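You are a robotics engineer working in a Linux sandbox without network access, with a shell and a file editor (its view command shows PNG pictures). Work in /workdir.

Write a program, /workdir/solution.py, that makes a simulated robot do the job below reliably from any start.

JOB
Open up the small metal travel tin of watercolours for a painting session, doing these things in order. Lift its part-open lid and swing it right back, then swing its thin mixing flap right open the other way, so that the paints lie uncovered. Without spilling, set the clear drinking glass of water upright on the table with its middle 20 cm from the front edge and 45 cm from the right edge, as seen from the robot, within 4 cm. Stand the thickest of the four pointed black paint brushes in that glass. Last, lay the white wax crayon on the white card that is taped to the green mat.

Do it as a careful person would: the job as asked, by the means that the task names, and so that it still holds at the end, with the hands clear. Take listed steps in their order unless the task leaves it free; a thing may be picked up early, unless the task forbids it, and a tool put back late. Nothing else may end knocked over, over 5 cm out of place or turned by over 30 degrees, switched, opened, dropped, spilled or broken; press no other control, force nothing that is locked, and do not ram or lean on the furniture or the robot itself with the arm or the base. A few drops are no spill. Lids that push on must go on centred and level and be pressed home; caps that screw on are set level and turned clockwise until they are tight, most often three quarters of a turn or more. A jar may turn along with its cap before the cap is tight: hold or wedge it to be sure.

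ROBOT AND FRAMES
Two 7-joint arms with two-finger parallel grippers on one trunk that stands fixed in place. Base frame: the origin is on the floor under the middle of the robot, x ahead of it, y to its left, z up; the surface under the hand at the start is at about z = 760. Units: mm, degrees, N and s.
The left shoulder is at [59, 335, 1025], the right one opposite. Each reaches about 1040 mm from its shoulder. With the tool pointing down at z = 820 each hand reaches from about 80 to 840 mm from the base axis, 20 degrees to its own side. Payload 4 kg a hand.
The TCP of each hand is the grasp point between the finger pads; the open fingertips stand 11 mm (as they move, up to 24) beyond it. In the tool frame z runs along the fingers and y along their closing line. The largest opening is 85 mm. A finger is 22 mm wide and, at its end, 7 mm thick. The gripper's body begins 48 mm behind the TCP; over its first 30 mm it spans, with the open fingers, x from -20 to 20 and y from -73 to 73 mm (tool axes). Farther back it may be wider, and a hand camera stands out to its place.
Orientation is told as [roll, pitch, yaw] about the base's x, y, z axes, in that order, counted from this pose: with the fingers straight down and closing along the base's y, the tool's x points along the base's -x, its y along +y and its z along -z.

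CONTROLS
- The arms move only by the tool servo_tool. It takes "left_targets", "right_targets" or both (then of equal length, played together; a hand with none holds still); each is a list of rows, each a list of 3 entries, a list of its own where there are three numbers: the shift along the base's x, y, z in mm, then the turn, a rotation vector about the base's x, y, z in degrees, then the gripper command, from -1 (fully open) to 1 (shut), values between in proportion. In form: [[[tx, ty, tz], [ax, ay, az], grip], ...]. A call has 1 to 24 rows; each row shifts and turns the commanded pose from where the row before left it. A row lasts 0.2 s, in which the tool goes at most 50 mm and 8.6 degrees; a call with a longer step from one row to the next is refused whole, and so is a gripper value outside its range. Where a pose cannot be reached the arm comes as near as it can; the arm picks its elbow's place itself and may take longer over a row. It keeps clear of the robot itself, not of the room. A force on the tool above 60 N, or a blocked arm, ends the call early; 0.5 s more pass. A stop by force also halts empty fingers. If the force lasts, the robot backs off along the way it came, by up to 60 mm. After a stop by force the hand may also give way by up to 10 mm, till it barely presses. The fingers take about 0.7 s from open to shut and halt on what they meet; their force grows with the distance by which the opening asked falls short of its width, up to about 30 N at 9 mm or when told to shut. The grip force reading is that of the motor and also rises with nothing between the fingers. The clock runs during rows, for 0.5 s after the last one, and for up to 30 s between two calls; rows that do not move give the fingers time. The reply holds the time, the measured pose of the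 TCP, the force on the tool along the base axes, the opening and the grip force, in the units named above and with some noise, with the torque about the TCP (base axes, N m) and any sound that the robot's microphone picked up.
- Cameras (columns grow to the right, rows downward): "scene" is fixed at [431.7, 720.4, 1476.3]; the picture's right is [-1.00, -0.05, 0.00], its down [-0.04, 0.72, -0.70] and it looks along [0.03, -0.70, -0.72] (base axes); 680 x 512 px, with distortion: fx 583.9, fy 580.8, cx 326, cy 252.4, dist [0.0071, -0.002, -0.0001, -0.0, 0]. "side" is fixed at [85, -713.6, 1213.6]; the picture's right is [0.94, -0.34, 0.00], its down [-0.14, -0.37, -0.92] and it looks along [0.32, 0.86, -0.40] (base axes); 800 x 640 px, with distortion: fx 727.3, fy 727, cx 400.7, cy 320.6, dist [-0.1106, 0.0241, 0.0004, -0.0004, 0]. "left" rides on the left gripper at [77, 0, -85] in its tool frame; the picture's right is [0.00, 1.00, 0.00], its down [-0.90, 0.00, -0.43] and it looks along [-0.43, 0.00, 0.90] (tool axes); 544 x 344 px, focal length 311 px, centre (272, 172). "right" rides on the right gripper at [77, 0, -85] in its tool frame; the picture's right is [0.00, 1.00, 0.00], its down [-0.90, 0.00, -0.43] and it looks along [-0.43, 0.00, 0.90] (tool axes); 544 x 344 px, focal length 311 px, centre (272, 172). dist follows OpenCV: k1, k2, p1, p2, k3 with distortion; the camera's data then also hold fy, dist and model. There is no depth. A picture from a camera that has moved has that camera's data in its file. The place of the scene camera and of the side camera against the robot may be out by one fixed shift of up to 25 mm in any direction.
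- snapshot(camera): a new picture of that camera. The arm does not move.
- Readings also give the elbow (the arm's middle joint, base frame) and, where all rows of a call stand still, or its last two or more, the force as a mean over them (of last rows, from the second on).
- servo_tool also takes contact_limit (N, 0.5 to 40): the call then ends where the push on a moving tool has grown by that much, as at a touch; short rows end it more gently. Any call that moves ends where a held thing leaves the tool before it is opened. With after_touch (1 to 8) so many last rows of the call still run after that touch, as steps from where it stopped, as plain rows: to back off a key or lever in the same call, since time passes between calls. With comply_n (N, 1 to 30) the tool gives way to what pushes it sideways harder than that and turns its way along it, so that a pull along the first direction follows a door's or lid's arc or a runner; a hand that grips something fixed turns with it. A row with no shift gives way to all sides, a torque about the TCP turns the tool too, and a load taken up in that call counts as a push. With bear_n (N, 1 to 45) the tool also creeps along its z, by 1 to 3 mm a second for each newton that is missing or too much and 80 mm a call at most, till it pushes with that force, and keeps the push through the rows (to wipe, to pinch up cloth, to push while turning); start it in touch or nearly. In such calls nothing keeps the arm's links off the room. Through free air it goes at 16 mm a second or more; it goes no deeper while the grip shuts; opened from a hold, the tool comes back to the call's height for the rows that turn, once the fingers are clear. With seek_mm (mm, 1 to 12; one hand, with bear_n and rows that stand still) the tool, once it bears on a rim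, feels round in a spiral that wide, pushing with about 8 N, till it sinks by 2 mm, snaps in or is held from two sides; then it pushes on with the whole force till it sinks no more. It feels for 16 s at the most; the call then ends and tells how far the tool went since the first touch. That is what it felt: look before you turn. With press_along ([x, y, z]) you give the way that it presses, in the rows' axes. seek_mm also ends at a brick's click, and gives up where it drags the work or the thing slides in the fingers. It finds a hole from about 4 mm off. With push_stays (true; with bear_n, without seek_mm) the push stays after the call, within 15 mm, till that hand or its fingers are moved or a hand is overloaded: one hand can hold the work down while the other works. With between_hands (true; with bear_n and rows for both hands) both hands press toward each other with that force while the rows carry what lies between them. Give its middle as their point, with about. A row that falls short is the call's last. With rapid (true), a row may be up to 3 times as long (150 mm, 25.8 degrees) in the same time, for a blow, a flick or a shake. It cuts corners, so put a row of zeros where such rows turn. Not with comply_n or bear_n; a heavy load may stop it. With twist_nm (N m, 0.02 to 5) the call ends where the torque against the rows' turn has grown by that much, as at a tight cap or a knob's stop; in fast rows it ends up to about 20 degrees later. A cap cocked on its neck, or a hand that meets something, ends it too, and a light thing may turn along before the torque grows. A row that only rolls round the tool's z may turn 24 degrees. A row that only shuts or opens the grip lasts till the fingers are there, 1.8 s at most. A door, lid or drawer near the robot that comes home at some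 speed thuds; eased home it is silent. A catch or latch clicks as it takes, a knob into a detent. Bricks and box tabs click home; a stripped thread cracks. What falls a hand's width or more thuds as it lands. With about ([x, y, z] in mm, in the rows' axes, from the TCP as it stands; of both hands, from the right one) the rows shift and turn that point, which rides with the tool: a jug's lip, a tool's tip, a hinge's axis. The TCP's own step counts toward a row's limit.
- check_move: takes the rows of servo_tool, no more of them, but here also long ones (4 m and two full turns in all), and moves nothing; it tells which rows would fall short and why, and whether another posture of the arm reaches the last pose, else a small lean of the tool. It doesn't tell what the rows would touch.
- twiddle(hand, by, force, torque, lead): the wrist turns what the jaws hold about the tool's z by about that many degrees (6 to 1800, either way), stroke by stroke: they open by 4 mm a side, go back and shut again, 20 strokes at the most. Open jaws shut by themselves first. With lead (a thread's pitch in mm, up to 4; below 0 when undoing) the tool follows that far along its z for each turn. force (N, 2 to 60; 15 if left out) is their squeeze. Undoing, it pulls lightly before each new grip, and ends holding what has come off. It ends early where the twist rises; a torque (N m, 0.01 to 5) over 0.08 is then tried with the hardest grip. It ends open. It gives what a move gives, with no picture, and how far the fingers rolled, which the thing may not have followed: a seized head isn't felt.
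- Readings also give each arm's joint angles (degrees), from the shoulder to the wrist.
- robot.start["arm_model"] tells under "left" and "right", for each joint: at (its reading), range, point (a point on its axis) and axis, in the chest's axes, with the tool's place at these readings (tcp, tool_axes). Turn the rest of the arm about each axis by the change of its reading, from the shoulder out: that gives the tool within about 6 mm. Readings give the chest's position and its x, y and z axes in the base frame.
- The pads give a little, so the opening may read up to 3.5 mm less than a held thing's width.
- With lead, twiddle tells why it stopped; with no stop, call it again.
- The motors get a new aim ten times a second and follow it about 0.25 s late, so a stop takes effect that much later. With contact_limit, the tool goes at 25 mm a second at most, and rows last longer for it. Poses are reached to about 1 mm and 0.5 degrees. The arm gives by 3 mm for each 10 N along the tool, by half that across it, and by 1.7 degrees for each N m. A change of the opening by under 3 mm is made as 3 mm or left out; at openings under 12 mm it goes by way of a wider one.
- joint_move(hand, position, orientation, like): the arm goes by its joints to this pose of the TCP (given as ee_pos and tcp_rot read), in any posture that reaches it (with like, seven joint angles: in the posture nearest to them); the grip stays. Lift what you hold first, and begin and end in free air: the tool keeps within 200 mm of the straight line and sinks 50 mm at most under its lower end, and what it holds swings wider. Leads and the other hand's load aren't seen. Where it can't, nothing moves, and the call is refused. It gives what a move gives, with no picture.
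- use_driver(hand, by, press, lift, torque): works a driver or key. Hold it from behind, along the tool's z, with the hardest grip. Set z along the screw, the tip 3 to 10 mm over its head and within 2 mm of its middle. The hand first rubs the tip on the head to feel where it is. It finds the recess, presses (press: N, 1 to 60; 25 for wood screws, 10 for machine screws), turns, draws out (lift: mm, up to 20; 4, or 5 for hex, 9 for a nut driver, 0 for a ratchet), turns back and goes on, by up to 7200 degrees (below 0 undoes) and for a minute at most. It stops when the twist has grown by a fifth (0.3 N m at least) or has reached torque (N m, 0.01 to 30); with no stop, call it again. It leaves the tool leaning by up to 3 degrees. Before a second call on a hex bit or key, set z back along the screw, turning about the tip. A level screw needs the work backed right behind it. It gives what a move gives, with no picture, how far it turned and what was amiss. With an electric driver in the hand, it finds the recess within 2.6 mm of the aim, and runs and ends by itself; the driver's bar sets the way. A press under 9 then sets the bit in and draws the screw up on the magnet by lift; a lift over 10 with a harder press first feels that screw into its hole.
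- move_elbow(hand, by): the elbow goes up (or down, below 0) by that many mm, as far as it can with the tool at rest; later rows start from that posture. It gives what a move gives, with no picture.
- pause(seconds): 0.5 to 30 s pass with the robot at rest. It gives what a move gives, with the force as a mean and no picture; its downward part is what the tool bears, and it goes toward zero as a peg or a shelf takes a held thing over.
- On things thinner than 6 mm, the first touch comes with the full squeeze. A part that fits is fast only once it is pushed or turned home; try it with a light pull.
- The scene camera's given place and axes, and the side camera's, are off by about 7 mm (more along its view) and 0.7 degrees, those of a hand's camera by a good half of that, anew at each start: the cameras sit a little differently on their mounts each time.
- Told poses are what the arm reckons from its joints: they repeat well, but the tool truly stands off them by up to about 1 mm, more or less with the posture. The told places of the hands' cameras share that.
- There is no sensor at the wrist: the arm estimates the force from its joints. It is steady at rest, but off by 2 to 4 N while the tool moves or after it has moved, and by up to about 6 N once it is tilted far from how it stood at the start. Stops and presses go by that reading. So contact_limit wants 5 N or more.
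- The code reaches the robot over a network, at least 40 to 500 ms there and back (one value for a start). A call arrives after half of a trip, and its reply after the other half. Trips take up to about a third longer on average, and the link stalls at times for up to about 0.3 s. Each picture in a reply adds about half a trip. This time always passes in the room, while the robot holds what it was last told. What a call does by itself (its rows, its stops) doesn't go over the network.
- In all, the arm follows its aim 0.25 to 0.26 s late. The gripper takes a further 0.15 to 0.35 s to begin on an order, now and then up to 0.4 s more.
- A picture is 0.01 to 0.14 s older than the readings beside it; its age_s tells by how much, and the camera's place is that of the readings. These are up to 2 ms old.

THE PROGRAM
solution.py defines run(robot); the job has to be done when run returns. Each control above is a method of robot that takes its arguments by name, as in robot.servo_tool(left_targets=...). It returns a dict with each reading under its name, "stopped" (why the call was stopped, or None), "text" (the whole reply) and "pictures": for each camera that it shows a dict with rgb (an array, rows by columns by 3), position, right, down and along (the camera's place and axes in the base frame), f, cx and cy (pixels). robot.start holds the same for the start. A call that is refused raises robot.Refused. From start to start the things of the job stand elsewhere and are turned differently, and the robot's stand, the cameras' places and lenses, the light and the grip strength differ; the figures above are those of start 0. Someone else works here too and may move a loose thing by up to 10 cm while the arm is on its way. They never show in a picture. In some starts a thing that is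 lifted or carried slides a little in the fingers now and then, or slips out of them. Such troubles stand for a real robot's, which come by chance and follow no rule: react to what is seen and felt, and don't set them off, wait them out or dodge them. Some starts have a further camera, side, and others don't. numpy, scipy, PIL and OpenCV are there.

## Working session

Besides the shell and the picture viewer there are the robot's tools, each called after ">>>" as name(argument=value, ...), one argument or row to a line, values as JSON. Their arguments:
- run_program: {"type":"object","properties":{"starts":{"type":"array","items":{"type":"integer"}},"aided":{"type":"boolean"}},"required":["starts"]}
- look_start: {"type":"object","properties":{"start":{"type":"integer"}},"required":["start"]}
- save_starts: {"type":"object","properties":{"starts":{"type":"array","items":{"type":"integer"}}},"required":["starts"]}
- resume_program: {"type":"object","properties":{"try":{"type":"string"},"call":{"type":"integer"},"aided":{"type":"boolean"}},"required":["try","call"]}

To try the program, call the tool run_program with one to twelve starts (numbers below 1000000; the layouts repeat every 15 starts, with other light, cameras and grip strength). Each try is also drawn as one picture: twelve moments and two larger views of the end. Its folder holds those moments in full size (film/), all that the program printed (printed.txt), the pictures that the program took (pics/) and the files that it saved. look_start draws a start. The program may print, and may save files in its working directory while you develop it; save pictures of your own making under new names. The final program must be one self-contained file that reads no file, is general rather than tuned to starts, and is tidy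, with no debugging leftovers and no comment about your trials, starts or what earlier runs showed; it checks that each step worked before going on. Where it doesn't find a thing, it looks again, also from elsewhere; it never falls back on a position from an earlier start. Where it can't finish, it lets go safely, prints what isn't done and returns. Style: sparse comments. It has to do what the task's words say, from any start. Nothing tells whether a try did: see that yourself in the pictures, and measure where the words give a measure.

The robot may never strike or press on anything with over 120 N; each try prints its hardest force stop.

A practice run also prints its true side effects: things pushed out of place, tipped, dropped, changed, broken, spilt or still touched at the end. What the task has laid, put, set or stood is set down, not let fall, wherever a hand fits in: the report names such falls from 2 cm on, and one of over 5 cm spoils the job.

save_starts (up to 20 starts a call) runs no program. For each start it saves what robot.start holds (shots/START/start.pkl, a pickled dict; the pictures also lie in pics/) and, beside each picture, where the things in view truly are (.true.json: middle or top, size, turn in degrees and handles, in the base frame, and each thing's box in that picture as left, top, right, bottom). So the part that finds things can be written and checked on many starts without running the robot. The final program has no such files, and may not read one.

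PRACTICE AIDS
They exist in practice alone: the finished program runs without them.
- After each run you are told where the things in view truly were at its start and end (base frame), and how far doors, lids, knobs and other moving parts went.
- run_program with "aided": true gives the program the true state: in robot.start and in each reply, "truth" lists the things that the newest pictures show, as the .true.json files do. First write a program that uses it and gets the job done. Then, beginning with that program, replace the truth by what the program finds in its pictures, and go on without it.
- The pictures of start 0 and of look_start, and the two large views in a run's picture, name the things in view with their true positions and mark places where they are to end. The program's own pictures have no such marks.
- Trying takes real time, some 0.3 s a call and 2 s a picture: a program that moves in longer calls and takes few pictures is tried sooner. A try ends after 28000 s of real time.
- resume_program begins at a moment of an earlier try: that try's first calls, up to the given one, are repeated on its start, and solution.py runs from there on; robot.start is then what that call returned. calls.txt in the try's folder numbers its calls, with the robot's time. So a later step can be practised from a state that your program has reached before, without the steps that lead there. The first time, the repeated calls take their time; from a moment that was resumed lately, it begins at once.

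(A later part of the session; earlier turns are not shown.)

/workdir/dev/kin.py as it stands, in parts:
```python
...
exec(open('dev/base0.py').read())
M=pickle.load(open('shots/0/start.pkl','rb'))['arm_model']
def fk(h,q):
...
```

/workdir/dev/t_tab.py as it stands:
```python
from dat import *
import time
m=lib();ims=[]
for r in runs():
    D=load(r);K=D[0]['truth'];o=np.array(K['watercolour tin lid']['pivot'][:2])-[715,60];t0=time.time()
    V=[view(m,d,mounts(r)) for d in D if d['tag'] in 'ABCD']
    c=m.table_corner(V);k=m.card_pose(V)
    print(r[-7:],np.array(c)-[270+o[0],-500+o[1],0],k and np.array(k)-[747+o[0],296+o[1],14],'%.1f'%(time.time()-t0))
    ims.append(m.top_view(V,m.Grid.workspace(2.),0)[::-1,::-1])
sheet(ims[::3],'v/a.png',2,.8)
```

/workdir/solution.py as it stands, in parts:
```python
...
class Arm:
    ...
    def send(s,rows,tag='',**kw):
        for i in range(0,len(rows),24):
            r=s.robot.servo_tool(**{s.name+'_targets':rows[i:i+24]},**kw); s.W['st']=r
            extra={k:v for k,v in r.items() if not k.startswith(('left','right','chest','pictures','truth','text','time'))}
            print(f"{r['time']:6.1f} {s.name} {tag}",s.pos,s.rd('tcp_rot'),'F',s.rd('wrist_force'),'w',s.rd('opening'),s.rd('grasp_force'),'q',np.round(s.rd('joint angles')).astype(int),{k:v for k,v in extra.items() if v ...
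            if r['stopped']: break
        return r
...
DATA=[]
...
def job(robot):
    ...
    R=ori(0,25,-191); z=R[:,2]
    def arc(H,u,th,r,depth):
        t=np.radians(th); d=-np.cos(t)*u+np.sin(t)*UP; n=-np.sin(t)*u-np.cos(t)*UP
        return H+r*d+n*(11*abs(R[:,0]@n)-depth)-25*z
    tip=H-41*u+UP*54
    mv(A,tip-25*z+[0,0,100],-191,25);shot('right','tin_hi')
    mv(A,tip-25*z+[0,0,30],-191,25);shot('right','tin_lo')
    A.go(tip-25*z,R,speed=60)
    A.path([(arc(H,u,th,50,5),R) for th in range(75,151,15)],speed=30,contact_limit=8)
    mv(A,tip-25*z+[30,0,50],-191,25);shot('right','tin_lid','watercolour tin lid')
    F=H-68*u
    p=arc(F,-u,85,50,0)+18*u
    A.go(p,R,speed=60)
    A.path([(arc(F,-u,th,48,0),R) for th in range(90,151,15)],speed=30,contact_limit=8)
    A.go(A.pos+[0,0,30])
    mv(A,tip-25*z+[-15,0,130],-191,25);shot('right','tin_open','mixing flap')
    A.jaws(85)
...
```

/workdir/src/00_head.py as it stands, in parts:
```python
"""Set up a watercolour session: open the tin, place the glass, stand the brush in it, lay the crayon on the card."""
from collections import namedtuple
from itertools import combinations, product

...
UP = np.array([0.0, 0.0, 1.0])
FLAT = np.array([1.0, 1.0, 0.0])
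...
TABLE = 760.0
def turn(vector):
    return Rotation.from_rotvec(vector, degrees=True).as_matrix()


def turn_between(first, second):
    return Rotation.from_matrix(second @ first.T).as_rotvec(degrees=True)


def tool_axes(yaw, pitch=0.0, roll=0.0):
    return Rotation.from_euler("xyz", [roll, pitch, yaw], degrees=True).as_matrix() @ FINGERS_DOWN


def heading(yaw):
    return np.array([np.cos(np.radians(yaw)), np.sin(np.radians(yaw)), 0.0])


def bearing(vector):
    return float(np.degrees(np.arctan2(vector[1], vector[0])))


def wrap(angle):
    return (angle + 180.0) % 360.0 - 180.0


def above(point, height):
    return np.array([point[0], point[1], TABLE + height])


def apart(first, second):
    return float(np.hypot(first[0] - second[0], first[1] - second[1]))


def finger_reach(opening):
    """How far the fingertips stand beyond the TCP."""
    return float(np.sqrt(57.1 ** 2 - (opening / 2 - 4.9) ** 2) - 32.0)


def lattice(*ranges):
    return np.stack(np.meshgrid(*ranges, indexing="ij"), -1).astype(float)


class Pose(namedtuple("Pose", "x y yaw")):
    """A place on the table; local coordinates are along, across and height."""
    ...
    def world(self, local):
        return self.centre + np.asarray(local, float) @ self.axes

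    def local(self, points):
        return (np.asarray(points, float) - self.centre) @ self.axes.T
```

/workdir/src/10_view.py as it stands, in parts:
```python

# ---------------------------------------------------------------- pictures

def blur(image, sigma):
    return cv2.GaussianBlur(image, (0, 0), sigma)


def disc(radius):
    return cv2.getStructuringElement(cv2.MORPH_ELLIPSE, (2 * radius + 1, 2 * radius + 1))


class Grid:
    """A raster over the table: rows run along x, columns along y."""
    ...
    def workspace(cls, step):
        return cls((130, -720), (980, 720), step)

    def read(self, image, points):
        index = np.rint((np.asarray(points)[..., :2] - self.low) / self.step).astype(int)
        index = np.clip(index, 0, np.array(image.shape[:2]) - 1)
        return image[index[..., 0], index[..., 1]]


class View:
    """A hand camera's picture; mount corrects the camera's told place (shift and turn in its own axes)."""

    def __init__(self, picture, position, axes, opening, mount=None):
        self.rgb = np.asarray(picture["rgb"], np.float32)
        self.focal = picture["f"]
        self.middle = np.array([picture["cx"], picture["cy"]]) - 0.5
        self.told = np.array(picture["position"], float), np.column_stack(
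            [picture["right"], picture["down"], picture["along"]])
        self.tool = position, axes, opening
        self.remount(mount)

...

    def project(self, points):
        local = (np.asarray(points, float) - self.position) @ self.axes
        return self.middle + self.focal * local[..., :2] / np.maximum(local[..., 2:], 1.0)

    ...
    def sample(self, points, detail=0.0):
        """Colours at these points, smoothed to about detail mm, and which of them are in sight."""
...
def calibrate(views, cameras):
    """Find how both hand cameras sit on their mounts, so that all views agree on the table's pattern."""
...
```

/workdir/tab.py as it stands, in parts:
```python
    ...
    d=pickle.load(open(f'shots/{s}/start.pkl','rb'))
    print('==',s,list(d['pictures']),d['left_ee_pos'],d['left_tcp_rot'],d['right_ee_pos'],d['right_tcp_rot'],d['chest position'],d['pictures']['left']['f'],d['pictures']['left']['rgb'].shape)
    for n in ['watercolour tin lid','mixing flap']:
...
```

```bash
cd /workdir && cat > src/20_detect.py <<'E'


# ---------------------------------------------------------------- what the things look like

GREY, ORANGE, COLOUR = np.array([0.3, 0.4, 0.3]), np.array([1.0, 0.0, -1.0]), np.eye(3)
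GLASS_RADIUS, GLASS_RIM, GLASS_HEIGHT, GLASS_FLOOR = 40.0, 38.5, 92.0, 12.0
CARD_SIZE, CARD_HEIGHT = (140.0, 108.0), 4.0

# Tin frame: x from the flap's hinge to the lid's. A leaf's side is the sign of its hinge's x.
Leaf = namedtuple("Leaf", "name side length half_width depth")
LID, FLAP = Leaf("lid", 1, 71.0, 61.0, 5.0), Leaf("flap", -1, 62.0, 56.0, 0.0)
HINGE_OFFSET, HINGE_HEIGHT, PAINT_HEIGHT = 34.0, 13.0, 10.0
PANS = [((-18, -47), (104, 53, 37)), ((-18, -31), (46, 50, 73)), ((-18, -14.5), (85, 44, 54)),
        ((-18, 7.5), (233, 143, 7)), ((-18, 27), (59, 48, 71)), ((-18, 48), (120, 38, 46)),
        ((17, -45), (42, 68, 56)), ((17, -25), (215, 41, 39)), ((17, -8.5), (96, 103, 30)),
        ((17, 9.5), (38, 50, 121)), ((17, 27.5), (183, 129, 19)), ((17, 47), (34, 60, 65))]
WARM_PANS, TRAY = [PANS[3][0], PANS[7][0]], 160.0


def chroma(colours):
    red, green, blue = np.moveaxis(np.asarray(colours, np.float32), -1, 0)
    return np.stack([red - green, (red + green) / 2 - blue], -1)


def shade_and_chroma(colours):
    return np.concatenate([colours.mean(-1, keepdims=True), chroma(colours)], -1)


def mixed(colours, mix):
    return (colours.reshape(-1, 3) @ mix).reshape(colours.shape[:-1] + (-1,))


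def bare(colours):
    """Where the table's dark cover shows."""
    return (colours.max(-1) < 115) & (np.abs(chroma(colours)).max(-1) < 20)


def likeness(seen, model, weight):
    """Weighted correlation of each pose's samples with a model; the last axis holds the channels."""
    inner = tuple(range(1, seen.ndim - 1))
    weight = weight[..., None] / (weight.sum(inner, keepdims=True)[..., None] + 1e-6)
    seen, model = (values - (values * weight).sum(inner, keepdims=True) for values in (seen, model))
    both, first, second = ((values * weight).sum(inner).sum(-1) for values in (seen * model, seen ** 2, model ** 2))
    return both / np.sqrt((first + 9.0) * (second + 1e-6))


def peaks(grid, response, count, floor):
    tops = np.argwhere((response >= cv2.dilate(response, disc(4))) & (response > floor))
    order = np.argsort(-response[tuple(tops.T)])[:count]
    return [grid.points[i, j] for i, j in tops[order]]


def spots(view, grid, height, mix, floor=6.0):
    """Small patches that stand out from their surroundings in this mix of red, green and blue."""
    colours, seen = view.sample(grid.points + height * UP, grid.step)
    image = colours @ np.float32(mix)
    return peaks(grid, (blur(image, 3.2 / grid.step) - blur(image, 10.0 / grid.step)) * seen, 30, floor)


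def laid_out(poses, local):
    poses = np.asarray(poses, float).reshape((-1, 3) + (1,) * (local.ndim - 1))
    cos, sin = np.cos(np.radians(poses[:, 2])), np.sin(np.radians(poses[:, 2]))
    x = poses[:, 0] + cos * local[..., 0] - sin * local[..., 1]
    y = poses[:, 1] + sin * local[..., 0] + cos * local[..., 1]
    return np.stack([x, y, np.broadcast_to(TABLE + local[..., 2], x.shape)], -1)


def pinned(anchor, spot, yaw):
    """The pose with this yaw that puts a thing's anchor on the spot."""
    return Pose(*(np.asarray(spot[:2]) - np.asarray(anchor) @ Pose(0, 0, yaw).axes[:2, :2]), yaw)


class Pattern:
    """A thing that is found by scoring poses against a picture."""
    pivot = 0.0

    def best_of(self, view, trials):
        scores = self.score(view, trials)
        return float(scores.max()), Pose(*trials[scores.argmax()])

    def nudged(self, pose, move):
        return pinned((self.pivot, 0), pose.world([self.pivot, 0, 0])[:2] + move[:2], pose.yaw + move[2])

    def refine(self, view, pose):
        moves = lattice(*[(0, -1, 1)] * 3).reshape(-1, 3)
        score = -1.0
        for step in (4.0, 2.0, 1.0, 0.4):
            for _ in range(8):
                before = score
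                score, pose = self.best_of(view, [self.nudged(pose, move * step) for move in moves])
                if score < before + 1e-5:
                    break
        return score, pose

    def search(self, view, grid):
        """Likely poses in one picture as (score, pose), the best first."""
        starts = [self.best_of(view, [pinned(anchor, spot, yaw) for anchor in anchors for yaw in range(0, 360, 5)])
                  for spot, anchors in self.clues(view, grid)]
        starts = [pose for _, pose in sorted(starts, reverse=True)[:5]]
        starts += [self.nudged(pose, (0, 0, 180)) for pose in starts[:2]]
        return sorted((self.refine(view, pose) for pose in starts), reverse=True)


class Paints(Pattern):
    """The tin's two rows of pans, of which the raised leaves may hide one."""
    name, sure = "tin", 0.62

    def __init__(self):
        self.local = lattice(np.arange(-27.5, 28, 2.5), np.arange(-57.5, 58, 2.5), [PAINT_HEIGHT])[:, :, 0]
        colours = TRAY
        for place, colour in PANS:
            cover = np.clip(((7.5, 6.0) - np.abs(self.local[..., :2] - place)) / 4 + 0.5, 0, 1).prod(-1)
            colours = colours + cover[..., None] * np.subtract(colour, TRAY)
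        self.model = shade_and_chroma(colours)

    def clues(self, view, grid):
        return [(spot, WARM_PANS) for spot in spots(view, grid, PAINT_HEIGHT, ORANGE)]

    def rows(self, view, poses):
        colours, seen = view.sample(laid_out(poses, self.local), 2.5)
        looks = shade_and_chroma(colours * seen[..., None])
        deep = np.interp(np.percentile(colours.max(-1), 15, axis=(1, 2)), (110, 170), (1.0, 0.3))
        return [deep * likeness(looks[:, row], self.model[row], np.ones(seen[:, row].shape))
                for row in (slice(0, 9), slice(-9, None))]

    def score(self, view, poses):
        rows = self.rows(view, poses)
        return 0.8 * np.max(rows, 0) + 0.2 * np.min(rows, 0)


class Stick(Pattern):
    """A thin round thing lying down; x runs toward its point.

    Its parts are stretches with the colour mix that they show in; along the marked stretch the stripes must match.
    """
    sure = 0.66

    def __init__(self, name, outline, stripes, parts, marked, alike, marks):
        self.name, self.outline, self.alike, self.marks = name, np.transpose(outline), alike, marks
        self.ends = outline[0][0], outline[-1][0]
        self.radius, self.pivot = float(self.radius_at(20.0)), float(np.mean(marked))
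        along, across = np.arange(self.ends[0] - 15, self.ends[1] + 16, 2.0), np.arange(-12, 13, 2.0)
        self.local = lattice(along, across, [self.radius])[:, :, 0]
        self.axis = lattice(np.linspace(*self.ends, 24), [0], [self.radius]).reshape(-1, 3)
        cover = np.clip((self.radius_at(along)[:, None] - np.abs(across)) / 4 + 0.5, 0, 1).astype(np.float32)
        starts, colours = zip(*stripes)
        body = np.float32(colours)[np.searchsorted(starts, along, "right") - 1]
        self.body = cover[..., None] * blur(body[:, None, :], 0.7)
        self.ground_share = ((1 - cover) * (1 - 0.7 * blur(cover, 1.5)))[..., None]
        self.side = (across > 0).astype(int)
        self.parts = [((along >= low) & (along <= high), np.float32(mix).reshape(3, -1)) for low, high, mix in parts]
        self.marked = (along >= marked[0]) & (along <= marked[1])

    def radius_at(self, along):
        return np.interp(along, *self.outline, left=-9, right=-9)

    def clues(self, view, grid):
        return [(spot, [(x, 0) for x in anchors]) for mix, anchors in self.marks
                for spot in spots(view, grid, self.radius, mix)]

    def stripes(self, colours):
        core = colours[:, self.marked, 4:-4].mean(2)
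        return shade_and_chroma(gaussian_filter1d(core, 1.2, 1) - gaussian_filter1d(core, core.shape[1] / 5, 1))

    def shares(self, view, poses):
        """For each part, the share of its contrast to the ground that the thing explains; and how fitting it looks."""
        colours, seen = view.sample(laid_out(poses, self.local), 3.0)
        sides = median_filter(colours[:, ::3, [0, -1]], (1, 7, 1, 1), mode="nearest")
        ground = sides[:, np.arange(colours.shape[1]) // 3][:, :, self.side]
        seen = seen[:, :, 3:-3].all(2)
        shares = []
        for rows, mix in self.parts:
            weight, around = seen[:, rows, None, None], ground[:, rows]
            rest = mixed(colours[:, rows] - self.ground_share[rows] * around, mix) * weight
            body = mixed(self.body[rows], mix) * weight
            gain = np.clip((rest * body).sum((1, 2, 3)) / ((body ** 2).sum((1, 2, 3)) + 1),
                           np.maximum(0.4, around.mean((1, 2, 3)) / 230), 1.6)
            misfit = ((rest - gain[:, None, None, None] * body) ** 2).mean((1, 2, 3))
            contrast = ((mixed(colours[:, rows] - around, mix) * weight) ** 2).mean((1, 2, 3))
            shares.append((contrast - misfit) / (contrast + 5.0) * np.minimum(1.0, 2.0 * weight.mean((1, 2, 3))))
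        left, right = np.moveaxis(ground[:, self.marked][:, :, [0, -1]].mean(-1), -1, 0)
        lopsided = (np.abs(left - right) / (left + right + 30)).mean(1)
        stripes = likeness(self.stripes(colours), self.stripes(self.body[None]), seen[:, self.marked])
        return np.maximum(shares, 0.0), np.interp(stripes, self.alike, (0.2, 1.0)) * (1 - 0.5 * lopsided)

    def score(self, view, poses):
        shares, fitting = self.shares(view, poses)
        return (0.7 * shares.min(0) + 0.3 * shares.mean(0)) * fitting

    def lies_at(self, view, pose):
        """Whether a picture from between the fingers, which shows only some of it, has it at this pose."""
        offsets = lattice(np.arange(-60, 61, 2), np.arange(-6, 7, 2), [0]).reshape(-1, 3)
        shares = self.shares(view, [(x, y, pose.yaw) for x, y, _ in pose.world(offsets)])[0]
        best = shares.mean(0).argmax()
        return shares[:, best].max() > 0.4 and abs(offsets[best, 0]) <= 14


WAX, PRINT = (210, 210, 205), (135, 135, 132)
HEAD_OUTLINE = [(30, 5.5), (78, 4.6), (91, 6.0), (100, 4.5), (112, 0.5)]
BRUSH_LOOKS = dict(stripes=[(-200, (48, 48, 49)), (30, (115, 112, 105)), (39, (150, 147, 139)), (78, (180, 122, 44)),
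                            (100, (150, 100, 45))], marked=(0, 104), alike=(0.6, 0.92), marks=[(ORANGE, [89])])
BRUSH = Stick("brush", [(-113, 1.7), (-30, 5.4)] + HEAD_OUTLINE, parts=[(-113, 80, COLOUR), (56, 127, ORANGE)],
              **BRUSH_LOOKS)
BRUSH_HEAD = Stick("brush head", [(0, 5.5)] + HEAD_OUTLINE, parts=[(20, 80, COLOUR), (56, 127, ORANGE)], **BRUSH_LOOKS)
CRAYON = Stick("crayon", [(-45, 4.2), (30, 4.2), (44, 1.5)],
               stripes=[(-200, WAX), (-38, PRINT), (-26, WAX), (10, PRINT), (22, WAX)],
               parts=[(-60, -24, COLOUR), (-24, 8, COLOUR), (8, 60, COLOUR)], marked=(-41, 31), alike=(0.3, 0.75),
               marks=[(GREY, [-20, -8, 4, 28]), (-GREY, [-32, 16])])
TIN = Paints()


def leaf_point(tin, leaf, angle, radius, across=0.0):
    angle = np.radians(angle)
    return tin.world(np.stack(np.broadcast_arrays(leaf.side * (HINGE_OFFSET - radius * np.cos(angle)), across,
                                                  HINGE_HEIGHT + radius * np.sin(angle)), -1))


def leaf_angle(views, tin, leaf):
    """The opening angle at which the leaf's three free edges show best."""
    angles = np.arange(40.0, 181.0, 1.0)[:, None]
    across = np.linspace(-1, 1, 16) * (leaf.half_width - 7)
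    radii = np.linspace(0.3, 0.9, 8) * leaf.length
    edges = [leaf_point(tin, leaf, angles, leaf.length, across)]
    edges += [leaf_point(tin, leaf, angles, radii, side * leaf.half_width) for side in (-1, 1)]
    total = 0.0
    for edge in edges:
        strength, count = 0.0, 2.0
        for view in views:
            sight = edge - view.position
            normal = np.cross(sight, edge[:, -1:] - edge[:, :1])
            size = np.maximum(2.0, 2.0 * np.linalg.norm(sight, axis=-1, keepdims=True) / view.focal)
            normal *= size / np.linalg.norm(normal, axis=-1, keepdims=True)
            (first, seen), (second, _) = view.sample(edge + normal), view.sample(edge - normal)
            step = np.abs(np.log((first.mean(-1) + 15) / (second.mean(-1) + 15)))
            strength = strength + (np.minimum(step, 0.6) * seen).sum(1)
            count = count + seen.sum(1)
        total = total + np.sqrt(strength / count)
    return float(angles[total.argmax(), 0])


def rim_scores(view, grid, lift=0.0):
    """How much of a circle like the glass's rim runs round each place, and how much of it is in sight."""
    colours, seen = view.sample(grid.points + (GLASS_HEIGHT - 1 + lift) * UP, grid.step)
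    slope = np.gradient(blur(np.log(colours.mean(-1) + 15.0), 0.7))
    slope = slope[0] + 1j * slope[1]
    lines = slope ** 2 / (np.abs(slope) ** 2 + 0.02 ** 2) * seen
    half = int(45 / grid.step)
    offsets = lattice(*[np.arange(-half, half + 1) * grid.step] * 2) @ [1, 1j]
    ring = np.exp(-0.5 * ((np.abs(offsets) - GLASS_RIM) / 1.3) ** 2)
    ring /= ring.sum()
    radial = ring * np.exp(2j * np.angle(offsets))

    def gather(image, kernel):
        return cv2.filter2D(image.astype(np.float32), -1, kernel.astype(np.float32), borderType=cv2.BORDER_CONSTANT)

    solid = (colours.max(-1) > 130) | (np.abs(chroma(colours)).max(-1) > 25)
    solid = cv2.dilate(cv2.erode(solid.astype(np.uint8), disc(round(2 / grid.step))), disc(round(6 / grid.step)))
    clear = np.clip((0.9 - gather(solid * seen, ring) / (gather(seen, ring) + 0.01)) / 0.3, 0, 1)
    return (gather(lines.real, radial.real) + gather(lines.imag, radial.imag)) * clear, gather(seen, ring)


def glass_places(views, grid):
    """Places where the pictures together show a rim at the glass's height, the best first."""
    scores, sights = zip(*(rim_scores(view, grid) for view in views))
    total = sum(cv2.dilate(score, disc(1)) for score in scores) / np.sqrt(sum(sights) + 1)
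    return peaks(grid, blur(total, 0.7), 3, 0.25)


def rim_near(view, place, within, lift=0.0):
    """The middle of the glass if its rim shows within this distance of the place."""
    grid = Grid.around(place, within + 48, 0.5 if view.position[2] < TABLE + 230 else 1.0)
    scores, sights = rim_scores(view, grid, lift)
    scores = scores / (sights + 0.03) * (np.linalg.norm(grid.points - above(place, 0), axis=-1) < within)
    return next(iter(peaks(grid, scores, 1, 0.3)), None)


def top_view(views, grid, height):
    """The median colour of each place in all pictures that show it; black where none does."""
    colours, seen = map(np.array, zip(*(view.sample(grid.points + height * UP, grid.step) for view in views)))
    ranked = np.sort(np.where(seen[..., None], colours, 999.0), axis=0)
    middle = np.maximum(seen.sum(0) - 1, 0) // 2
    return np.take_along_axis(ranked, middle[None, ..., None], 0)[0] * seen.any(0)[..., None]


def table_corner(views):
    """The table's near right corner, with x running along its right edge and y along its front edge."""
    grid = Grid.workspace(2.0)
    dark = blur(bare(top_view(views, grid, 0.0)).astype(np.float32), 3.0) > 0.9
    edges = np.zeros((2,) + dark.shape)
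    for view in views:
        colours, seen = view.sample(grid.points, grid.step)
        shade, seen = np.log(colours + 15.0), cv2.erode(seen.astype(np.uint8), disc(4)) > 0
        for axis, edge in enumerate(edges):
            step = np.roll(shade, 2, axis) - np.roll(shade, -2, axis)
            lighter = seen & (step[..., 0] > 0.25) & np.roll(dark, -8, axis) & np.roll(dark, -30, axis)
            wood_beyond = step @ ORANGE > 0.15
            edge += lighter * np.where(wood_beyond, 1.0, 0.15 * ~np.roll(bare(colours), 2, axis))
    offsets, fits = np.arange(-1000.0, 1001.0), []
    for yaw in np.arange(-25, 25.1, 0.5):
        axes = Pose(0, 0, yaw).axes[:2]
        votes = gaussian_filter1d([np.histogram(grid.points[edge > 0] @ axis, offsets, weights=edge[edge > 0] ** 0.5)[0]
                                   for edge, axis in zip(edges, axes)], 2.0)
        fits.append((votes.max(1).prod(), votes.max(1).min(), Pose(*(offsets[votes.argmax(1)] @ axes)[:2], yaw)))
    _, support, corner = max(fits)
    return corner if support > 30 else None


def card_pose(views):
    """The white rectangle with green all round it; x runs along its longer side."""
    grid = Grid.workspace(2.0)
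    colours = top_view(views, grid, CARD_HEIGHT)
    green = (colours[..., 1] > 1.2 * colours[..., 0] + 4) & (colours[..., 1] > 0.85 * colours[..., 2])
    white = cv2.morphologyEx((colours.min(-1) > 105).astype(np.uint8), cv2.MORPH_CLOSE, disc(2))
    count, labels = cv2.connectedComponents(cv2.morphologyEx(white, cv2.MORPH_OPEN, disc(6)))
    for label in range(1, count):
        patch = (labels == label).astype(np.uint8)
        centre, size, yaw = cv2.minAreaRect(grid.points[patch > 0][:, :2].astype(np.float32))
        border = cv2.dilate(patch, disc(5)) > cv2.dilate(patch, disc(2))
        if min(size) > 0.8 * CARD_SIZE[1] and 0.9 < max(size) / CARD_SIZE[0] < 1.4 and green[border].mean() > 0.4:
            return Pose(*centre, yaw if size[0] > size[1] else yaw - 90.0)
    return None
E
python - <<'E'
s=open('/workdir/src/10_view.py').read()
s=s.replace('''    def project(self, points):''','''    def relative(self, origin, axes):
        """This view as if the plane through origin with these axes (as rows) were the table top."""
        other = copy(self)
        other.position, other.axes = axes @ (self.position - origin) + TABLE * UP, axes @ self.axes
        return other

    def project(self, points):''')
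open('/workdir/src/10_view.py','w').write(s)
s=open('/workdir/src/00_head.py').read()
s=s.replace("from itertools","from copy import copy\nfrom itertools")
open('/workdir/src/00_head.py','w').write(s)
E
python dev/t_tab.py
cat > src/30_arm.py <<'E'


# ---------------------------------------------------------------- the arms

OPEN, SHUT = 85.0, 0.0
CRUISE = TABLE + 250.0
WRIST_RANGE = 172.0


class Trouble(Exception):
    """This attempt went wrong; another may succeed."""


def aim_at(position, yaw, pitch=0.0, roll=0.0):
    """A tool pose as x, y, z, yaw, pitch, roll; the yaw counts whole turns of the wrist too."""
    return np.array([*position, yaw, pitch, roll], float)


def aim_with(point, position, *angles):
    """The tool pose that brings this point of the tool frame to the position."""
    return aim_at(position - tool_axes(*angles) @ point, *angles)


def raised(aim, height):
    return aim + [0, 0, height, 0, 0, 0]


def at_level(aim, level):
    return raised(aim, level - aim[2])


def hand_points(opening):
    """Points that fill the hand, in the tool frame."""
    gap, tip = opening / 2, finger_reach(opening)
    boxes = [(-11, 11, gap + 8, tip - 8, tip), (-11, 11, gap + 16, tip - 36, tip - 14),
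             (-19, 19, gap + 32, tip - 50, tip - 38), (-20, 20, gap + 44, tip - 62, tip - 52),
             (-20, 20, 68, -78, tip - 66), (-50, 97, 45, -115, -78), (-50, 80, 50, -260, -125)]
    return np.concatenate([
        lattice(*(np.linspace(low, high, 2 + int((high - low) / 14))
                  for low, high in ((back, front), (-half, half), (top, end)))).reshape(-1, 3)
        for back, front, half, top, end in boxes])


class Arm:
    def __init__(self, rig, name):
        self.rig, self.name, self.side = rig, name, 1 if name == "left" else -1
        start = rig.robot.start
        joints = np.array(start["arm_model"][name]["point"] + [start["arm_model"][name]["tcp"]])[[1, 3, 5, 7]]
        upper, lower, self.hand_length = np.linalg.norm(np.diff(joints, axis=0), axis=1)
        self.span = upper + lower
        self.shoulder = start["chest position"] + joints[0] @ np.array(start["chest axes"])
        self.camera = (np.array(start["pictures"][name]["position"]) - self.position) @ self.axes
        self.rest = aim_at(self.shoulder * FLAT + (320, self.side * 115, TABLE + 340), self.side * 150)
        self.grip, self.mount = -1.0, None

    def reading(self, key):
        return np.array(self.rig.state[f"{self.name}_{key}"], float)

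    @property
    def position(self):
        return self.reading("ee_pos")

    @property
    def axes(self):
        return tool_axes(*self.reading("tcp_rot")[::-1])

    @property
    def opening(self):
        return float(self.reading("opening"))

    @property
    def aim(self):
        roll, pitch, yaw = self.reading("tcp_rot")
        wound = self.easy_yaw(self.position) - self.side * self.reading("joint angles")[6]
        return aim_at(self.position, wound + wrap(yaw - wound), pitch, roll)

    def outward(self, place):
        return bearing(np.subtract(place[:2], self.shoulder[:2]))

    def easy_yaw(self, place):
        """The tool's yaw at this place with the wrist in the middle of its range."""
        return self.outward(place) + self.side * 167.0

    def wound(self, yaw, place):
        return self.easy_yaw(place) + wrap(yaw - self.easy_yaw(place))

    def reaches(self, aim):
        wrist = aim[:3] - self.hand_length * tool_axes(*aim[3:])[:, 2]
        return (265 < np.linalg.norm(wrist - self.shoulder) < self.span - 10
                and abs(aim[3] - self.easy_yaw(aim)) < WRIST_RANGE)

    def overhead(self, aim):
        """A pose at cruising height above the aim, drawn in as far as the arm's reach asks for."""
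        high = at_level(aim, max(aim[2], CRUISE))
        wrist = high[:3] - self.hand_length * tool_axes(*aim[3:])[:, 2] - self.shoulder
        excess = np.hypot(*wrist[:2]) - np.sqrt((self.span - 12) ** 2 - wrist[2] ** 2)
        high[:3] -= max(excess, 0.0) * heading(bearing(wrist))
        return high

    def rows(self, aims, speed, spin=37.0):
        rows, last = [], self.aim
        for aim in aims:
            seconds = max(np.linalg.norm((aim - last)[:3]) / speed, np.linalg.norm((aim - last)[3:]) / spin)
            for step in np.linspace(last, aim, int(seconds / 0.2) + 2)[1:]:
                swing = turn_between(tool_axes(*last[3:]), tool_axes(*step[3:]))
                rows.append([(step - last)[:3].tolist(), swing.tolist(), self.grip])
                last = step
        return rows

    def still(self, count):
        return [[[0.0] * 3, [0.0] * 3, self.grip]] * count

    def can_go(self, *aims):
        try:
            reply = self.rig.robot.check_move(**{f"{self.name}_targets": self.rows(aims, 750.0, 150.0)})
        except self.rig.robot.Refused:
            return False
        return "fall short" not in reply["text"]

    def go(self, *aims, speed=200.0, touch=None):
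        """Move through the aims; with touch (N), stop at a contact and tell whether there was one."""
        if self.rig.play({self: self.rows(aims, speed)}, touch):
            return True
        if (np.linalg.norm(self.position - aims[-1][:3]) > 12
                or np.linalg.norm(turn_between(self.axes, tool_axes(*aims[-1][3:]))) > 5):
            raise Trouble(f"the {self.name} arm fell short")
        return False

    def route_to(self, aim):
        return [self.overhead(self.aim), self.overhead(aim), aim]

    def travel(self, aim):
        self.go(*self.route_to(aim))

    def rise(self):
        self.go(self.overhead(self.aim), speed=120.0)

    def park(self):
        if apart(self.position, self.rest) > 20:
            self.travel(self.rest)

    def lower(self, aim, speed=15.0):
        """Go down to the aim or to a touch, and tell how far above the aim the tool stays."""
        if self.go(aim, speed=speed, touch=5.0) and self.position[2] - aim[2] > 7:
            self.go(aim, speed=speed, touch=5.0)
        return self.position[2] - aim[2]

    def jaws(self, opening):
        self.grip = 1.0 - 2.0 * opening / OPEN
        self.rig.play({self: self.still(1)})

    def look(self):
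        self.rig.play({self: self.still(1)})
        picture = self.rig.robot.snapshot(camera=self.name)["pictures"][self.name]
        return View(picture, self.position, self.axes, self.opening, self.mount)

    def look_down(self, place):
        """A picture of a place from above, as straight as is easy for the arm."""
        distance, outward = min(apart(place, self.shoulder), 810.0), self.outward(place)
        slant = np.interp(distance, (300, 450), (20, 0))
        camera = above(self.shoulder + (distance + 355 * np.tan(np.radians(slant))) * heading(outward), 355)
        self.travel(aim_with(self.camera, camera, self.wound(outward + 180, place), 22 - slant))
        if self.grip > -1:
            self.jaws(OPEN)
        return self.look()


class Rig:
    """Both arms and the newest readings."""
    SWEEP = [(300, 250, 400, 8, 5), (480, 185, 300, 90, 0), (450, 220, 260, 180, 0), (620, 170, 320, 180, 25)]

    def __init__(self, robot):
        self.robot, self.state = robot, robot.start
        self.arms = self.left, self.right = Arm(self, "left"), Arm(self, "right")

    def play(self, rows, touch=None):
        count = max(map(len, rows.values()))
        rows = {f"{arm.name}_targets": part + arm.still(count - len(part)) for arm, part in rows.items()}
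        options = {"contact_limit": touch} if touch else {}
        for first in range(0, count, 24):
            try:
                self.state = self.robot.servo_tool(**{key: part[first:first + 24] for key, part in rows.items()},
                                                   **options)
            except self.robot.Refused as refusal:
                raise Trouble(f"a move was refused ({refusal})") from refusal
            reason = self.state["stopped"]
            if reason and touch and "changed" in reason:
                return True
            if reason:
                raise Trouble(reason)
        return False

    def wait(self, seconds):
        self.state = self.robot.pause(seconds=seconds)

    def nearest(self, *places):
        return min(self.arms, key=lambda arm: max(apart(place, arm.shoulder) for place in places))

    def only(self, arm):
        """Get the other arm out of this one's way."""
        (self.right if arm is self.left else self.left).park()
        return arm

    def sweep(self, higher=0.0):
        """Pictures of the whole table, by the left and the right camera in turn."""
        views = []
        for arm in self.arms:
            arm.rise()
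            arm.grip = -1.0
        for x, y, height, yaw, pitch in self.SWEEP:
            self.play({arm: arm.rows([aim_at((x, arm.side * (y + higher), TABLE + height + higher / 2), arm.side * yaw,
                                             pitch)], 200.0) for arm in self.arms})
            views += [arm.look() for arm in self.arms]
        return views
E
cat > src/35_room.py <<'E'


# ---------------------------------------------------------------- where there is room

class Grasp(namedtuple("Grasp", "stick along twist pitch opening")):
    """A hold on a lying stick; with a twist of 180 degrees its point is on the camera's side."""

    def aim(self, arm, pose, surface=0.0, roll=0.0):
        tip_height = 1.0 + 11.0 * abs(np.sin(np.radians(self.pitch)))
        place = pose.world([self.along, 0, surface + tip_height])
        return aim_with([0, 0, finger_reach(10.0)], place, arm.wound(pose.yaw + self.twist, place), self.pitch, roll)


class Layout:
    """What is known of the things on the table."""

    def __init__(self, views, corner, card, glass, poses):
        self.corner, self.card, self.glass, self.poses = corner, card, glass, poses
        self.brush_lean = None
        self.grid = Grid.workspace(2.0)
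        clutter = ~bare(top_view(views, self.grid, 0.0))
        clutter &= np.minimum(self.from_sticks(self.grid.points), self.from_glass(self.grid.points)) > 12
        clutter = cv2.morphologyEx(clutter.astype(np.uint8), cv2.MORPH_OPEN, disc(2))
        clutter |= ~self.on_table(self.grid.points)
        self.from_clutter = cv2.distanceTransform(1 - clutter, cv2.DIST_L2, 5) * self.grid.step

    def on_table(self, points):
        return self.corner.local(points)[..., :2].min(-1) > 0

    def from_glass(self, points):
        beside = np.linalg.norm((points - self.glass)[..., :2], axis=-1) - GLASS_RADIUS
        return np.maximum(beside, points[..., 2] - TABLE - GLASS_HEIGHT)

    def from_tin(self, points):
        extent = (HINGE_OFFSET + LID.length, LID.half_width + 2, HINGE_HEIGHT + 2)
        return (np.abs(self.poses[TIN].local(points)) - extent).max(-1)

    def from_sticks(self, points, without=None):
        distance = np.full(points.shape[:-1], np.inf)
        for stick in {BRUSH, CRAYON} - {without}:
            (first, last), radius = self.poses[stick].world(stick.axis[[0, -1]]), stick.radius
            if stick is BRUSH and self.brush_lean is not None:
                first, last, radius = self.glass + 48 * UP, self.glass + 108 * heading(self.brush_lean) + 192 * UP, 18
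            share = np.clip((points - first) @ (last - first) / np.sum((last - first) ** 2), 0, 1)[..., None]
            distance = np.minimum(distance, np.linalg.norm(points - first - share * (last - first), axis=-1) - radius)
        return distance

    def clearance(self, points, without):
        """The distance of points in space from the things of the job, but for one."""
        distance = np.minimum(self.from_tin(points), self.from_sticks(points, without))
        return distance if without == "glass" else np.minimum(distance, self.from_glass(points))

    def hand_clearance(self, aim, opening, without):
        points = aim[:3] + hand_points(opening) @ tool_axes(*aim[3:]).T
        return float(self.clearance(points, without).min()) if points[:, 2].min() > TABLE - 1 else -99.0

    def free(self, points, without):
        """The distance of places on the table from anything else, the edges too."""
        points = points * FLAT + TABLE * UP
        return np.minimum(self.grid.read(self.from_clutter, points), self.clearance(points, without))

    def detour(self, start, end, room, without):
        """A pose to go by so that a carried thing stays over free table as far as it can."""
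        def cost(via):
            path = np.concatenate([np.linspace(start, via, 20), np.linspace(via, end, 20)])[:, :3]
            return np.maximum(room - self.free(path, without), 0).sum() + apart(start, via) + apart(via, end)

        aside = aim_at(heading(bearing(end - start) + 90), 0)
        return min((start + (end - start) * share + aside * offset
                    for share in (0.5, 0.3, 0.7) for offset in (0, 25, -25, 50, -50, 80, -80, 110, -110)), key=cost)

    def free_poses(self, stick, keep_off):
        """Poses at which a stick would lie well clear of everything, the nearest first."""
        old = self.poses[stick]
        offsets = lattice(*[np.arange(-300, 301, 25)] * 2, (0, 45, -45, 90, -90)).reshape(-1, 3)
        points = laid_out(offsets + old, stick.axis)
        room = np.minimum(self.free(points, stick), np.linalg.norm((points - keep_off)[..., :2], axis=-1) - 100).min(1)
        cost = np.linalg.norm(offsets, axis=1) + 12 * np.maximum(50 - room, 0)
        return [Pose(*(offsets[index] + old)) for index in np.argsort(cost) if room[index] > 15]
E
cat > src/40_job.py <<'E'


# ---------------------------------------------------------------- the job

GLASS_FROM_FRONT, GLASS_FROM_RIGHT = 200.0, 450.0
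GLASS_GRIP, GLASS_LIFT = 70.0, 20.0
ATTEMPTS = 8
WORKING_GRASPS = {
    BRUSH: [Grasp(BRUSH, along, 180, 0, opening) for opening in (30, 22) for along in (-28, -45)],
    CRAYON: [Grasp(CRAYON, -3, twist, 0, opening) for opening in (30, 18) for twist in (0, 180)],
}
SPARE_GRASPS = {
    stick: [Grasp(stick, along, twist, pitch, 2 * stick.radius + slack)
            for pitch in (0, 20, -20, 40, -40) for slack in (18, 9) for along in alongs for twist in (0, 180)]
    for stick, alongs in ((BRUSH, (0, 25, -30, 50, -55)), (CRAYON, (-3, 14, -20, 26, -36)))
}


class Job:
    """Each step looks first and returns True if it finds its work done; otherwise it does the work."""

    def __init__(self, robot):
        self.rig = Rig(robot)
        self.first_views, self.layout, self.goal = [], None, None
        self.held = None
        self.failures = 0

    # ------------------------------------------------------------ finding things

    def survey(self):
        views = self.rig.sweep(higher=30.0 * (self.failures % 3))
        mounts, support = calibrate(views, [0, 1] * (len(views) // 2))
        if support < 100:
            raise Trouble("the pictures of the table don't fit together")
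        self.rig.left.mount, self.rig.right.mount = mounts
        self.first_views = views + self.first_views[:2 * len(views)]
        corner, card = table_corner(self.first_views), card_pose(views)
        if corner is None or card is None:
            raise Trouble("the card isn't in sight" if corner else "the table's edges aren't in sight")
        glasses = [place for place in glass_places(self.first_views, Grid.workspace(1.5))
                   if corner.local(place)[:2].min() > 0]
        if not glasses:
            raise Trouble("the glass isn't in sight")
        poses = {}
        for thing in (TIN, BRUSH, CRAYON):
            found = []
            for view in (views[::-1] if thing is TIN else views):
                found += [(score, pose) for score, pose in thing.search(view, Grid.workspace(2.0))
                          if score > 0.5 and corner.local(pose.centre)[:2].min() > 0]
                if found and max(found)[0] > thing.sure + 0.1:
                    break
            if not found:
                raise Trouble(f"the {thing.name} isn't in sight")
            poses[thing] = max(found)[1]
        self.layout = Layout(views, corner, card, glasses[0], poses)
        self.goal = corner.world([GLASS_FROM_FRONT, GLASS_FROM_RIGHT, 0])
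        return True

    def look_at(self, place, arm):
        if apart(place, arm.shoulder) > 830:
            arm = self.rig.nearest(place)
        return self.rig.only(arm).look_down(place)

    def looks(self, place, arm):
        """Pictures for a search: from above the place, then from around it, then of the whole table."""
        yield self.look_at(place, arm)
        for yaw in (90, 0, -90, 180):
            yield self.look_at(np.maximum(place + 130 * heading(yaw), (300, -np.inf, 0)), arm)
        yield from self.rig.sweep()

    def is_new(self, thing, score, pose):
        """Whether a faint find is something that wasn't there at first and isn't the tin or the glass."""
        return (thing is not TIN and self.layout.clearance(pose.centre, thing) > 3
                and max(thing.refine(view, pose)[0] for view in self.first_views) < 0.6 * score)

    def seek(self, thing, arm):
        last, faint = self.layout.poses[thing], []
        for count, view in enumerate(self.looks(last.centre, arm)):
            score, pose = thing.refine(view, last)
            if score > thing.sure or (score > 0.45 and apart(pose, last) < 5):
                return pose
            for grid in (Grid.around(last, 80, 2.0), Grid.around(last, 260, 2.0) if count < 5 else Grid.workspace(2.0)):
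                for score, pose in thing.search(view, grid):
                    if score < 0.42 or not self.layout.on_table(pose.centre):
                        continue
                    seen_before = any(earlier < count and apart(pose, other) < 6 for earlier, other in faint)
                    if score > thing.sure or (count >= 4 and seen_before and self.is_new(thing, score, pose)):
                        return pose
                    faint.append((count, pose))
        raise Trouble(f"the {thing.name} isn't in sight")

    def find(self, thing, arm):
        """Where a thing lies, once two pictures agree on it."""
        for _ in range(6):
            last = self.layout.poses[thing]
            pose = self.layout.poses[thing] = self.seek(thing, arm)
            if apart(pose, last) < 5 and abs(wrap(pose.yaw - last.yaw)) < 5:
                return pose
        raise Trouble(f"the {thing.name} doesn't come to rest")

    def find_glass(self, arm):
        """Where the glass stands, and a picture of it from above."""
        views = []
        for view in self.looks(self.layout.glass, arm):
            views.append(view)
            guesses = [self.layout.glass] if len(views) == 1 else glass_places(views, Grid.workspace(1.5))
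            for guess in [guess for guess in guesses if self.layout.on_table(guess)][:1]:
                overhead = view if len(views) == 1 else self.look_at(guess, arm)
                place = rim_near(overhead, guess, 10)
                if place is not None:
                    self.layout.glass = place
                    return place, overhead
        raise Trouble("the glass isn't in sight")

    def find_card(self, arm):
        for view in self.looks(self.layout.card.centre, arm):
            card = card_pose([view])
            if card:
                self.layout.card = card
                return card
        raise Trouble("the card isn't in sight")

    # ------------------------------------------------------------ the tin

    def open_lid(self):
        return self.open_leaf(LID)

    def open_flap(self):
        return self.open_leaf(FLAP)

    def open_leaf(self, leaf):
        arm = self.rig.nearest(self.layout.poses[TIN])
        tin = self.find(TIN, arm)
        views = [arm.look(), self.look_at(tin.world([-40, 80 * arm.side, 0]), arm)]
        angle = leaf_angle(views, tin, leaf)
        if angle > 165 and TIN.rows(views[0], [tin])[leaf.side > 0] > 0.6:
            return True
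        self.swing(arm, tin, leaf, min(angle, 150.0))
        return False

    def swing(self, arm, tin, leaf, angle):
        """Reach in behind the leaf's free edge with shut fingers and lead it round its hinge."""
        facing = np.cos(np.radians(tin.yaw - arm.outward(tin))) > 0
        angles = arm.wound(tin.yaw + 180 * facing, tin), 25.0
        sideways, _, forward = tool_axes(*angles).T
        tip = [0, 0, finger_reach(SHUT)]

        def inward(angle):
            return leaf_point(tin, leaf, angle - 90, 1) - leaf_point(tin, leaf, angle, 0)

        def touching(angle):
            stand_off = 11 * abs(sideways @ inward(angle)) - leaf.depth
            return aim_with(tip, leaf_point(tin, leaf, angle, 49) + stand_off * inward(angle), *angles)

        entry = leaf_point(tin, leaf, angle, leaf.length - 5) + 20 * inward(angle)
        arm.travel(aim_with(tip, entry - 60 * forward, *angles))
        arm.jaws(SHUT)
        if arm.go(aim_with(tip, entry, *angles), speed=25, touch=5):
            raise Trouble("the fingers met the tin")
        last = 150.0 if angle < 120 else 168.0
        arm.go(*map(touching, np.linspace(angle + 5, last, 6)), speed=30, touch=8)
        arm.rise()

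    # ------------------------------------------------------------ the glass

    def place_glass(self):
        arm = self.rig.nearest(self.layout.glass, self.goal)
        glass, _ = self.find_glass(arm)
        if apart(glass, self.goal) < (25 if self.layout.brush_lean is None else 38):
            return True
        if self.layout.brush_lean is not None:
            raise Trouble("the glass has moved with the brush in it")
        for stick in (BRUSH, CRAYON):
            if np.linalg.norm(self.layout.poses[stick].world(stick.axis) - self.goal, axis=1).min() < GLASS_RADIUS:
                self.move_aside(stick, self.find(stick, arm))
                return False
        choices = self.goal + lattice(*[(0, -14, 14)] * 2, [0]).reshape(-1, 3)
        target = choices[np.minimum(self.layout.from_sticks(choices), GLASS_RADIUS + 10).argmax()]
        arm = self.rig.only(self.rig.nearest(glass, target))
        self.take_glass(arm, glass)
        self.carry_glass(arm, target)
        self.let_go()
        return False

    def take_glass(self, arm, glass):
        """The glass all but fills the jaws, so the hand centres itself on the rim before it goes down."""
        yaw = arm.easy_yaw(glass)
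        arm.travel(aim_at(above(glass, GLASS_HEIGHT + 23), yaw))
        for _ in range(4):
            glass = rim_near(arm.look(), glass, 12)
            if glass is None:
                raise Trouble("the glass has moved")
            if abs((glass - arm.position) @ arm.axes[:, 1] - 0) < 0.7 and apart(glass, arm.position) < 2:
                break
            arm.go(aim_at(above(glass, GLASS_HEIGHT + 23), yaw), speed=30)
        if arm.go(aim_at(above(glass, GLASS_GRIP), yaw), speed=25, touch=5):
            raise Trouble("a finger met the glass")
        if rim_near(arm.look(), glass, 6) is None:
            raise Trouble("the glass isn't between the fingers")
        arm.jaws(SHUT)
        self.held = arm, arm.position[2]
        if not 72 < arm.opening < 83:
            raise Trouble("the fingers don't hold the glass")

    def carry_glass(self, arm, target):
        start = raised(arm.aim, GLASS_LIFT) * (1, 1, 1, 1, 0, 0)
        end = aim_at(above(target, start[2] - TABLE), start[3])
        via = self.layout.detour(start, end, GLASS_RADIUS + 15, "glass")
        arm.go(start, speed=30)
        for first, last in ((start, via), (via, end)):
            for aim in np.linspace(first, last, int(apart(first, last) / 90) + 2)[1:]:
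                if rim_near(arm.look(), arm.position, 8, GLASS_LIFT) is None:
                    raise Trouble("the glass has slid in the fingers")
                try:
                    arm.go(aim, speed=60)
                finally:
                    self.layout.glass = above(arm.position, 0)

    # ------------------------------------------------------------ brush and crayon

    def holds(self, pose, grasps, arms):
        """The grasps for which there is room and reach, each with its arm and aim."""
        for grasp, arm in product(grasps, arms):
            aim = grasp.aim(arm, pose)
            way_in = np.linspace(aim, arm.overhead(aim), 8)
            if (arm.reaches(raised(aim, 30))
                    and all(self.layout.hand_clearance(step, grasp.opening, grasp.stick) > 3 for step in way_in)):
                yield grasp, arm, aim

    def pick(self, grasp, arm, aim, pose):
        stick = grasp.stick
        self.rig.only(arm).travel(arm.overhead(aim))
        arm.jaws(grasp.opening)
        arm.go(raised(aim, 25), speed=150)
        if arm.go(aim, speed=25, touch=5):
            if arm.position[2] - aim[2] > 6:
                raise Trouble(f"a finger met something beside the {stick.name}")
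            arm.go(raised(arm.aim, 2), speed=25)
        if grasp in WORKING_GRASPS[stick] and not stick.lies_at(arm.look(), pose):
            raise Trouble(f"the {stick.name} isn't between the fingers")
        arm.jaws(SHUT)
        if not -3.5 < arm.opening - 2 * stick.radius_at(grasp.along) < 3:
            raise Trouble(f"the fingers missed the {stick.name}")
        self.held = arm, aim[2]
        arm.go(raised(aim, 30), speed=50)

    def lay(self, grasp, arm, aim, pose):
        """Carry a stick as low as the hand has room, and set it down."""
        start, end = arm.aim, raised(aim, 26)
        way = [start, self.layout.detour(start, end, 60, grasp.stick), end]
        steps = np.concatenate([np.linspace(*leg, 12) for leg in zip(way, way[1:])])
        held = (self.layout.poses[grasp.stick].world(grasp.stick.axis) + 30 * UP - arm.position) @ arm.axes

        def has_room(step):
            return (self.layout.hand_clearance(step, 10, grasp.stick) > 5
                    and self.layout.clearance(step[:3] + held @ tool_axes(*step[3:]).T, grasp.stick).min() > 4)

        if not all(arm.reaches(step) and has_room(step) for step in steps[1:-1]):
            way = arm.route_to(end)
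        try:
            arm.go(*way, speed=100)
        except Trouble:
            self.layout.poses[grasp.stick] = Pose(*arm.position[:2], pose.yaw)
            raise
        self.layout.poses[grasp.stick] = pose
        self.held = arm, aim[2]
        self.let_go(grasp.opening)

    def move_aside(self, stick, pose):
        """Take a stick by any hold and lay it where it is out of the way and easy to take properly."""
        spots = self.layout.free_poses(stick, self.goal)
        left = self.rig.left
        for grasp, arm, aim in self.holds(pose, SPARE_GRASPS[stick], self.rig.arms):
            if not arm.can_go(*arm.route_to(aim)):
                continue
            for spot in spots:
                drop = grasp.aim(arm, spot)
                if (arm.reaches(raised(drop, 60)) and abs(drop[3] - aim[3]) < 100
                        and abs(drop[3] - arm.easy_yaw(drop)) < WRIST_RANGE - 25
                        and any(abs(later[3] - left.easy_yaw(later)) < WRIST_RANGE - 35 and left.reaches(raised(later, 90))
                                for _, _, later in self.holds(spot, WORKING_GRASPS[stick][:2], [left]))):
                    self.pick(grasp, arm, aim, pose)
                    self.lay(grasp, arm, drop, spot)
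                    return
        raise Trouble(f"there is no room to take the {stick.name}")

    def stand_brush(self):
        arm = self.rig.left
        glass, view = self.find_glass(arm)
        bristles = [spot for spot in spots(view, Grid.around(glass, 60, 1.0), GLASS_FLOOR + 18, ORANGE, 10.0)
                    if apart(spot, glass) < 27]
        self.layout.brush_lean = bearing(glass - bristles[0]) if bristles else None
        if bristles:
            return True
        if apart(glass, self.goal) > 30:
            self.place_glass()
            return False
        pose = self.find(BRUSH, arm)
        for grasp, _, aim in self.holds(pose, WORKING_GRASPS[BRUSH], [arm]):
            if arm.can_go(*arm.route_to(aim)):
                self.pick(grasp, arm, aim, pose)
                self.insert_brush(arm, grasp)
                return False
        self.move_aside(BRUSH, pose)
        return False

    def insert_brush(self, arm, grasp):
        """Tip the brush up, put its point in the corner of the glass's floor and lean it on the rim."""
        glass = self.layout.glass
        lean = arm.wound(arm.outward(glass) - 73, glass)
        pad = np.array([0, 0, finger_reach(10.0) + 1 - BRUSH.radius])
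        tip, droop = pad + (BRUSH.ends[1] - grasp.along, 0, 0), 0.0

        def aim(place, out, height, slope):
            return aim_with(tip, above(place + out * heading(lean), height), lean, droop - slope)

        beside = glass + 110 * heading(lean + 210)
        arm.go(arm.overhead(arm.aim), at_level(aim_at(beside + 40 * heading(lean), lean), CRUISE),
               aim(beside, 0, GLASS_HEIGHT + 40, 62), aim(glass, 0, GLASS_HEIGHT + 40, 62), speed=150)
        view = self.watch(above(glass, GLASS_HEIGHT + 40), lean + 75)
        glass = rim_near(view, glass, 15)
        if glass is None:
            raise Trouble("the glass has moved")
        tip, droop = self.brush_in_hand(arm, view, pad, grasp)
        arm.go(aim(glass, 0, GLASS_HEIGHT + 25, 62), aim(glass, -12, GLASS_HEIGHT - 35, 62), speed=50)
        arm.go(aim(glass, -20, GLASS_FLOOR + 18, 62), aim(glass, -27, GLASS_FLOOR + 1, 54), speed=20, touch=6)
        if (arm.position + arm.axes @ tip)[2] > TABLE + GLASS_FLOOR + 15:
            raise Trouble("the brush met something on its way into the glass")
        arm.jaws(30)
        self.held, self.layout.brush_lean = None, lean
        arm.go(arm.aim - aim_at(70 * arm.axes[:, 2], 0), speed=60)
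        arm.go(at_level(arm.aim, CRUISE + 15))

    def watch(self, point, direction):
        """A slanting picture of a point from this direction, by the right hand."""
        arm = self.rig.right
        camera = point + 235 * heading(direction) + 260 * UP
        arm.travel(aim_with(arm.camera, camera, arm.wound(direction + 180, camera), -10))
        view = arm.look()
        arm.park()
        return view

    @staticmethod
    def brush_in_hand(arm, view, pad, grasp):
        """The brush's point in the tool frame, and the angle by which it droops from its hold."""
        plane = np.array([(1, 0, 0), (0, 0, -1), (0, 1, 0)], float)
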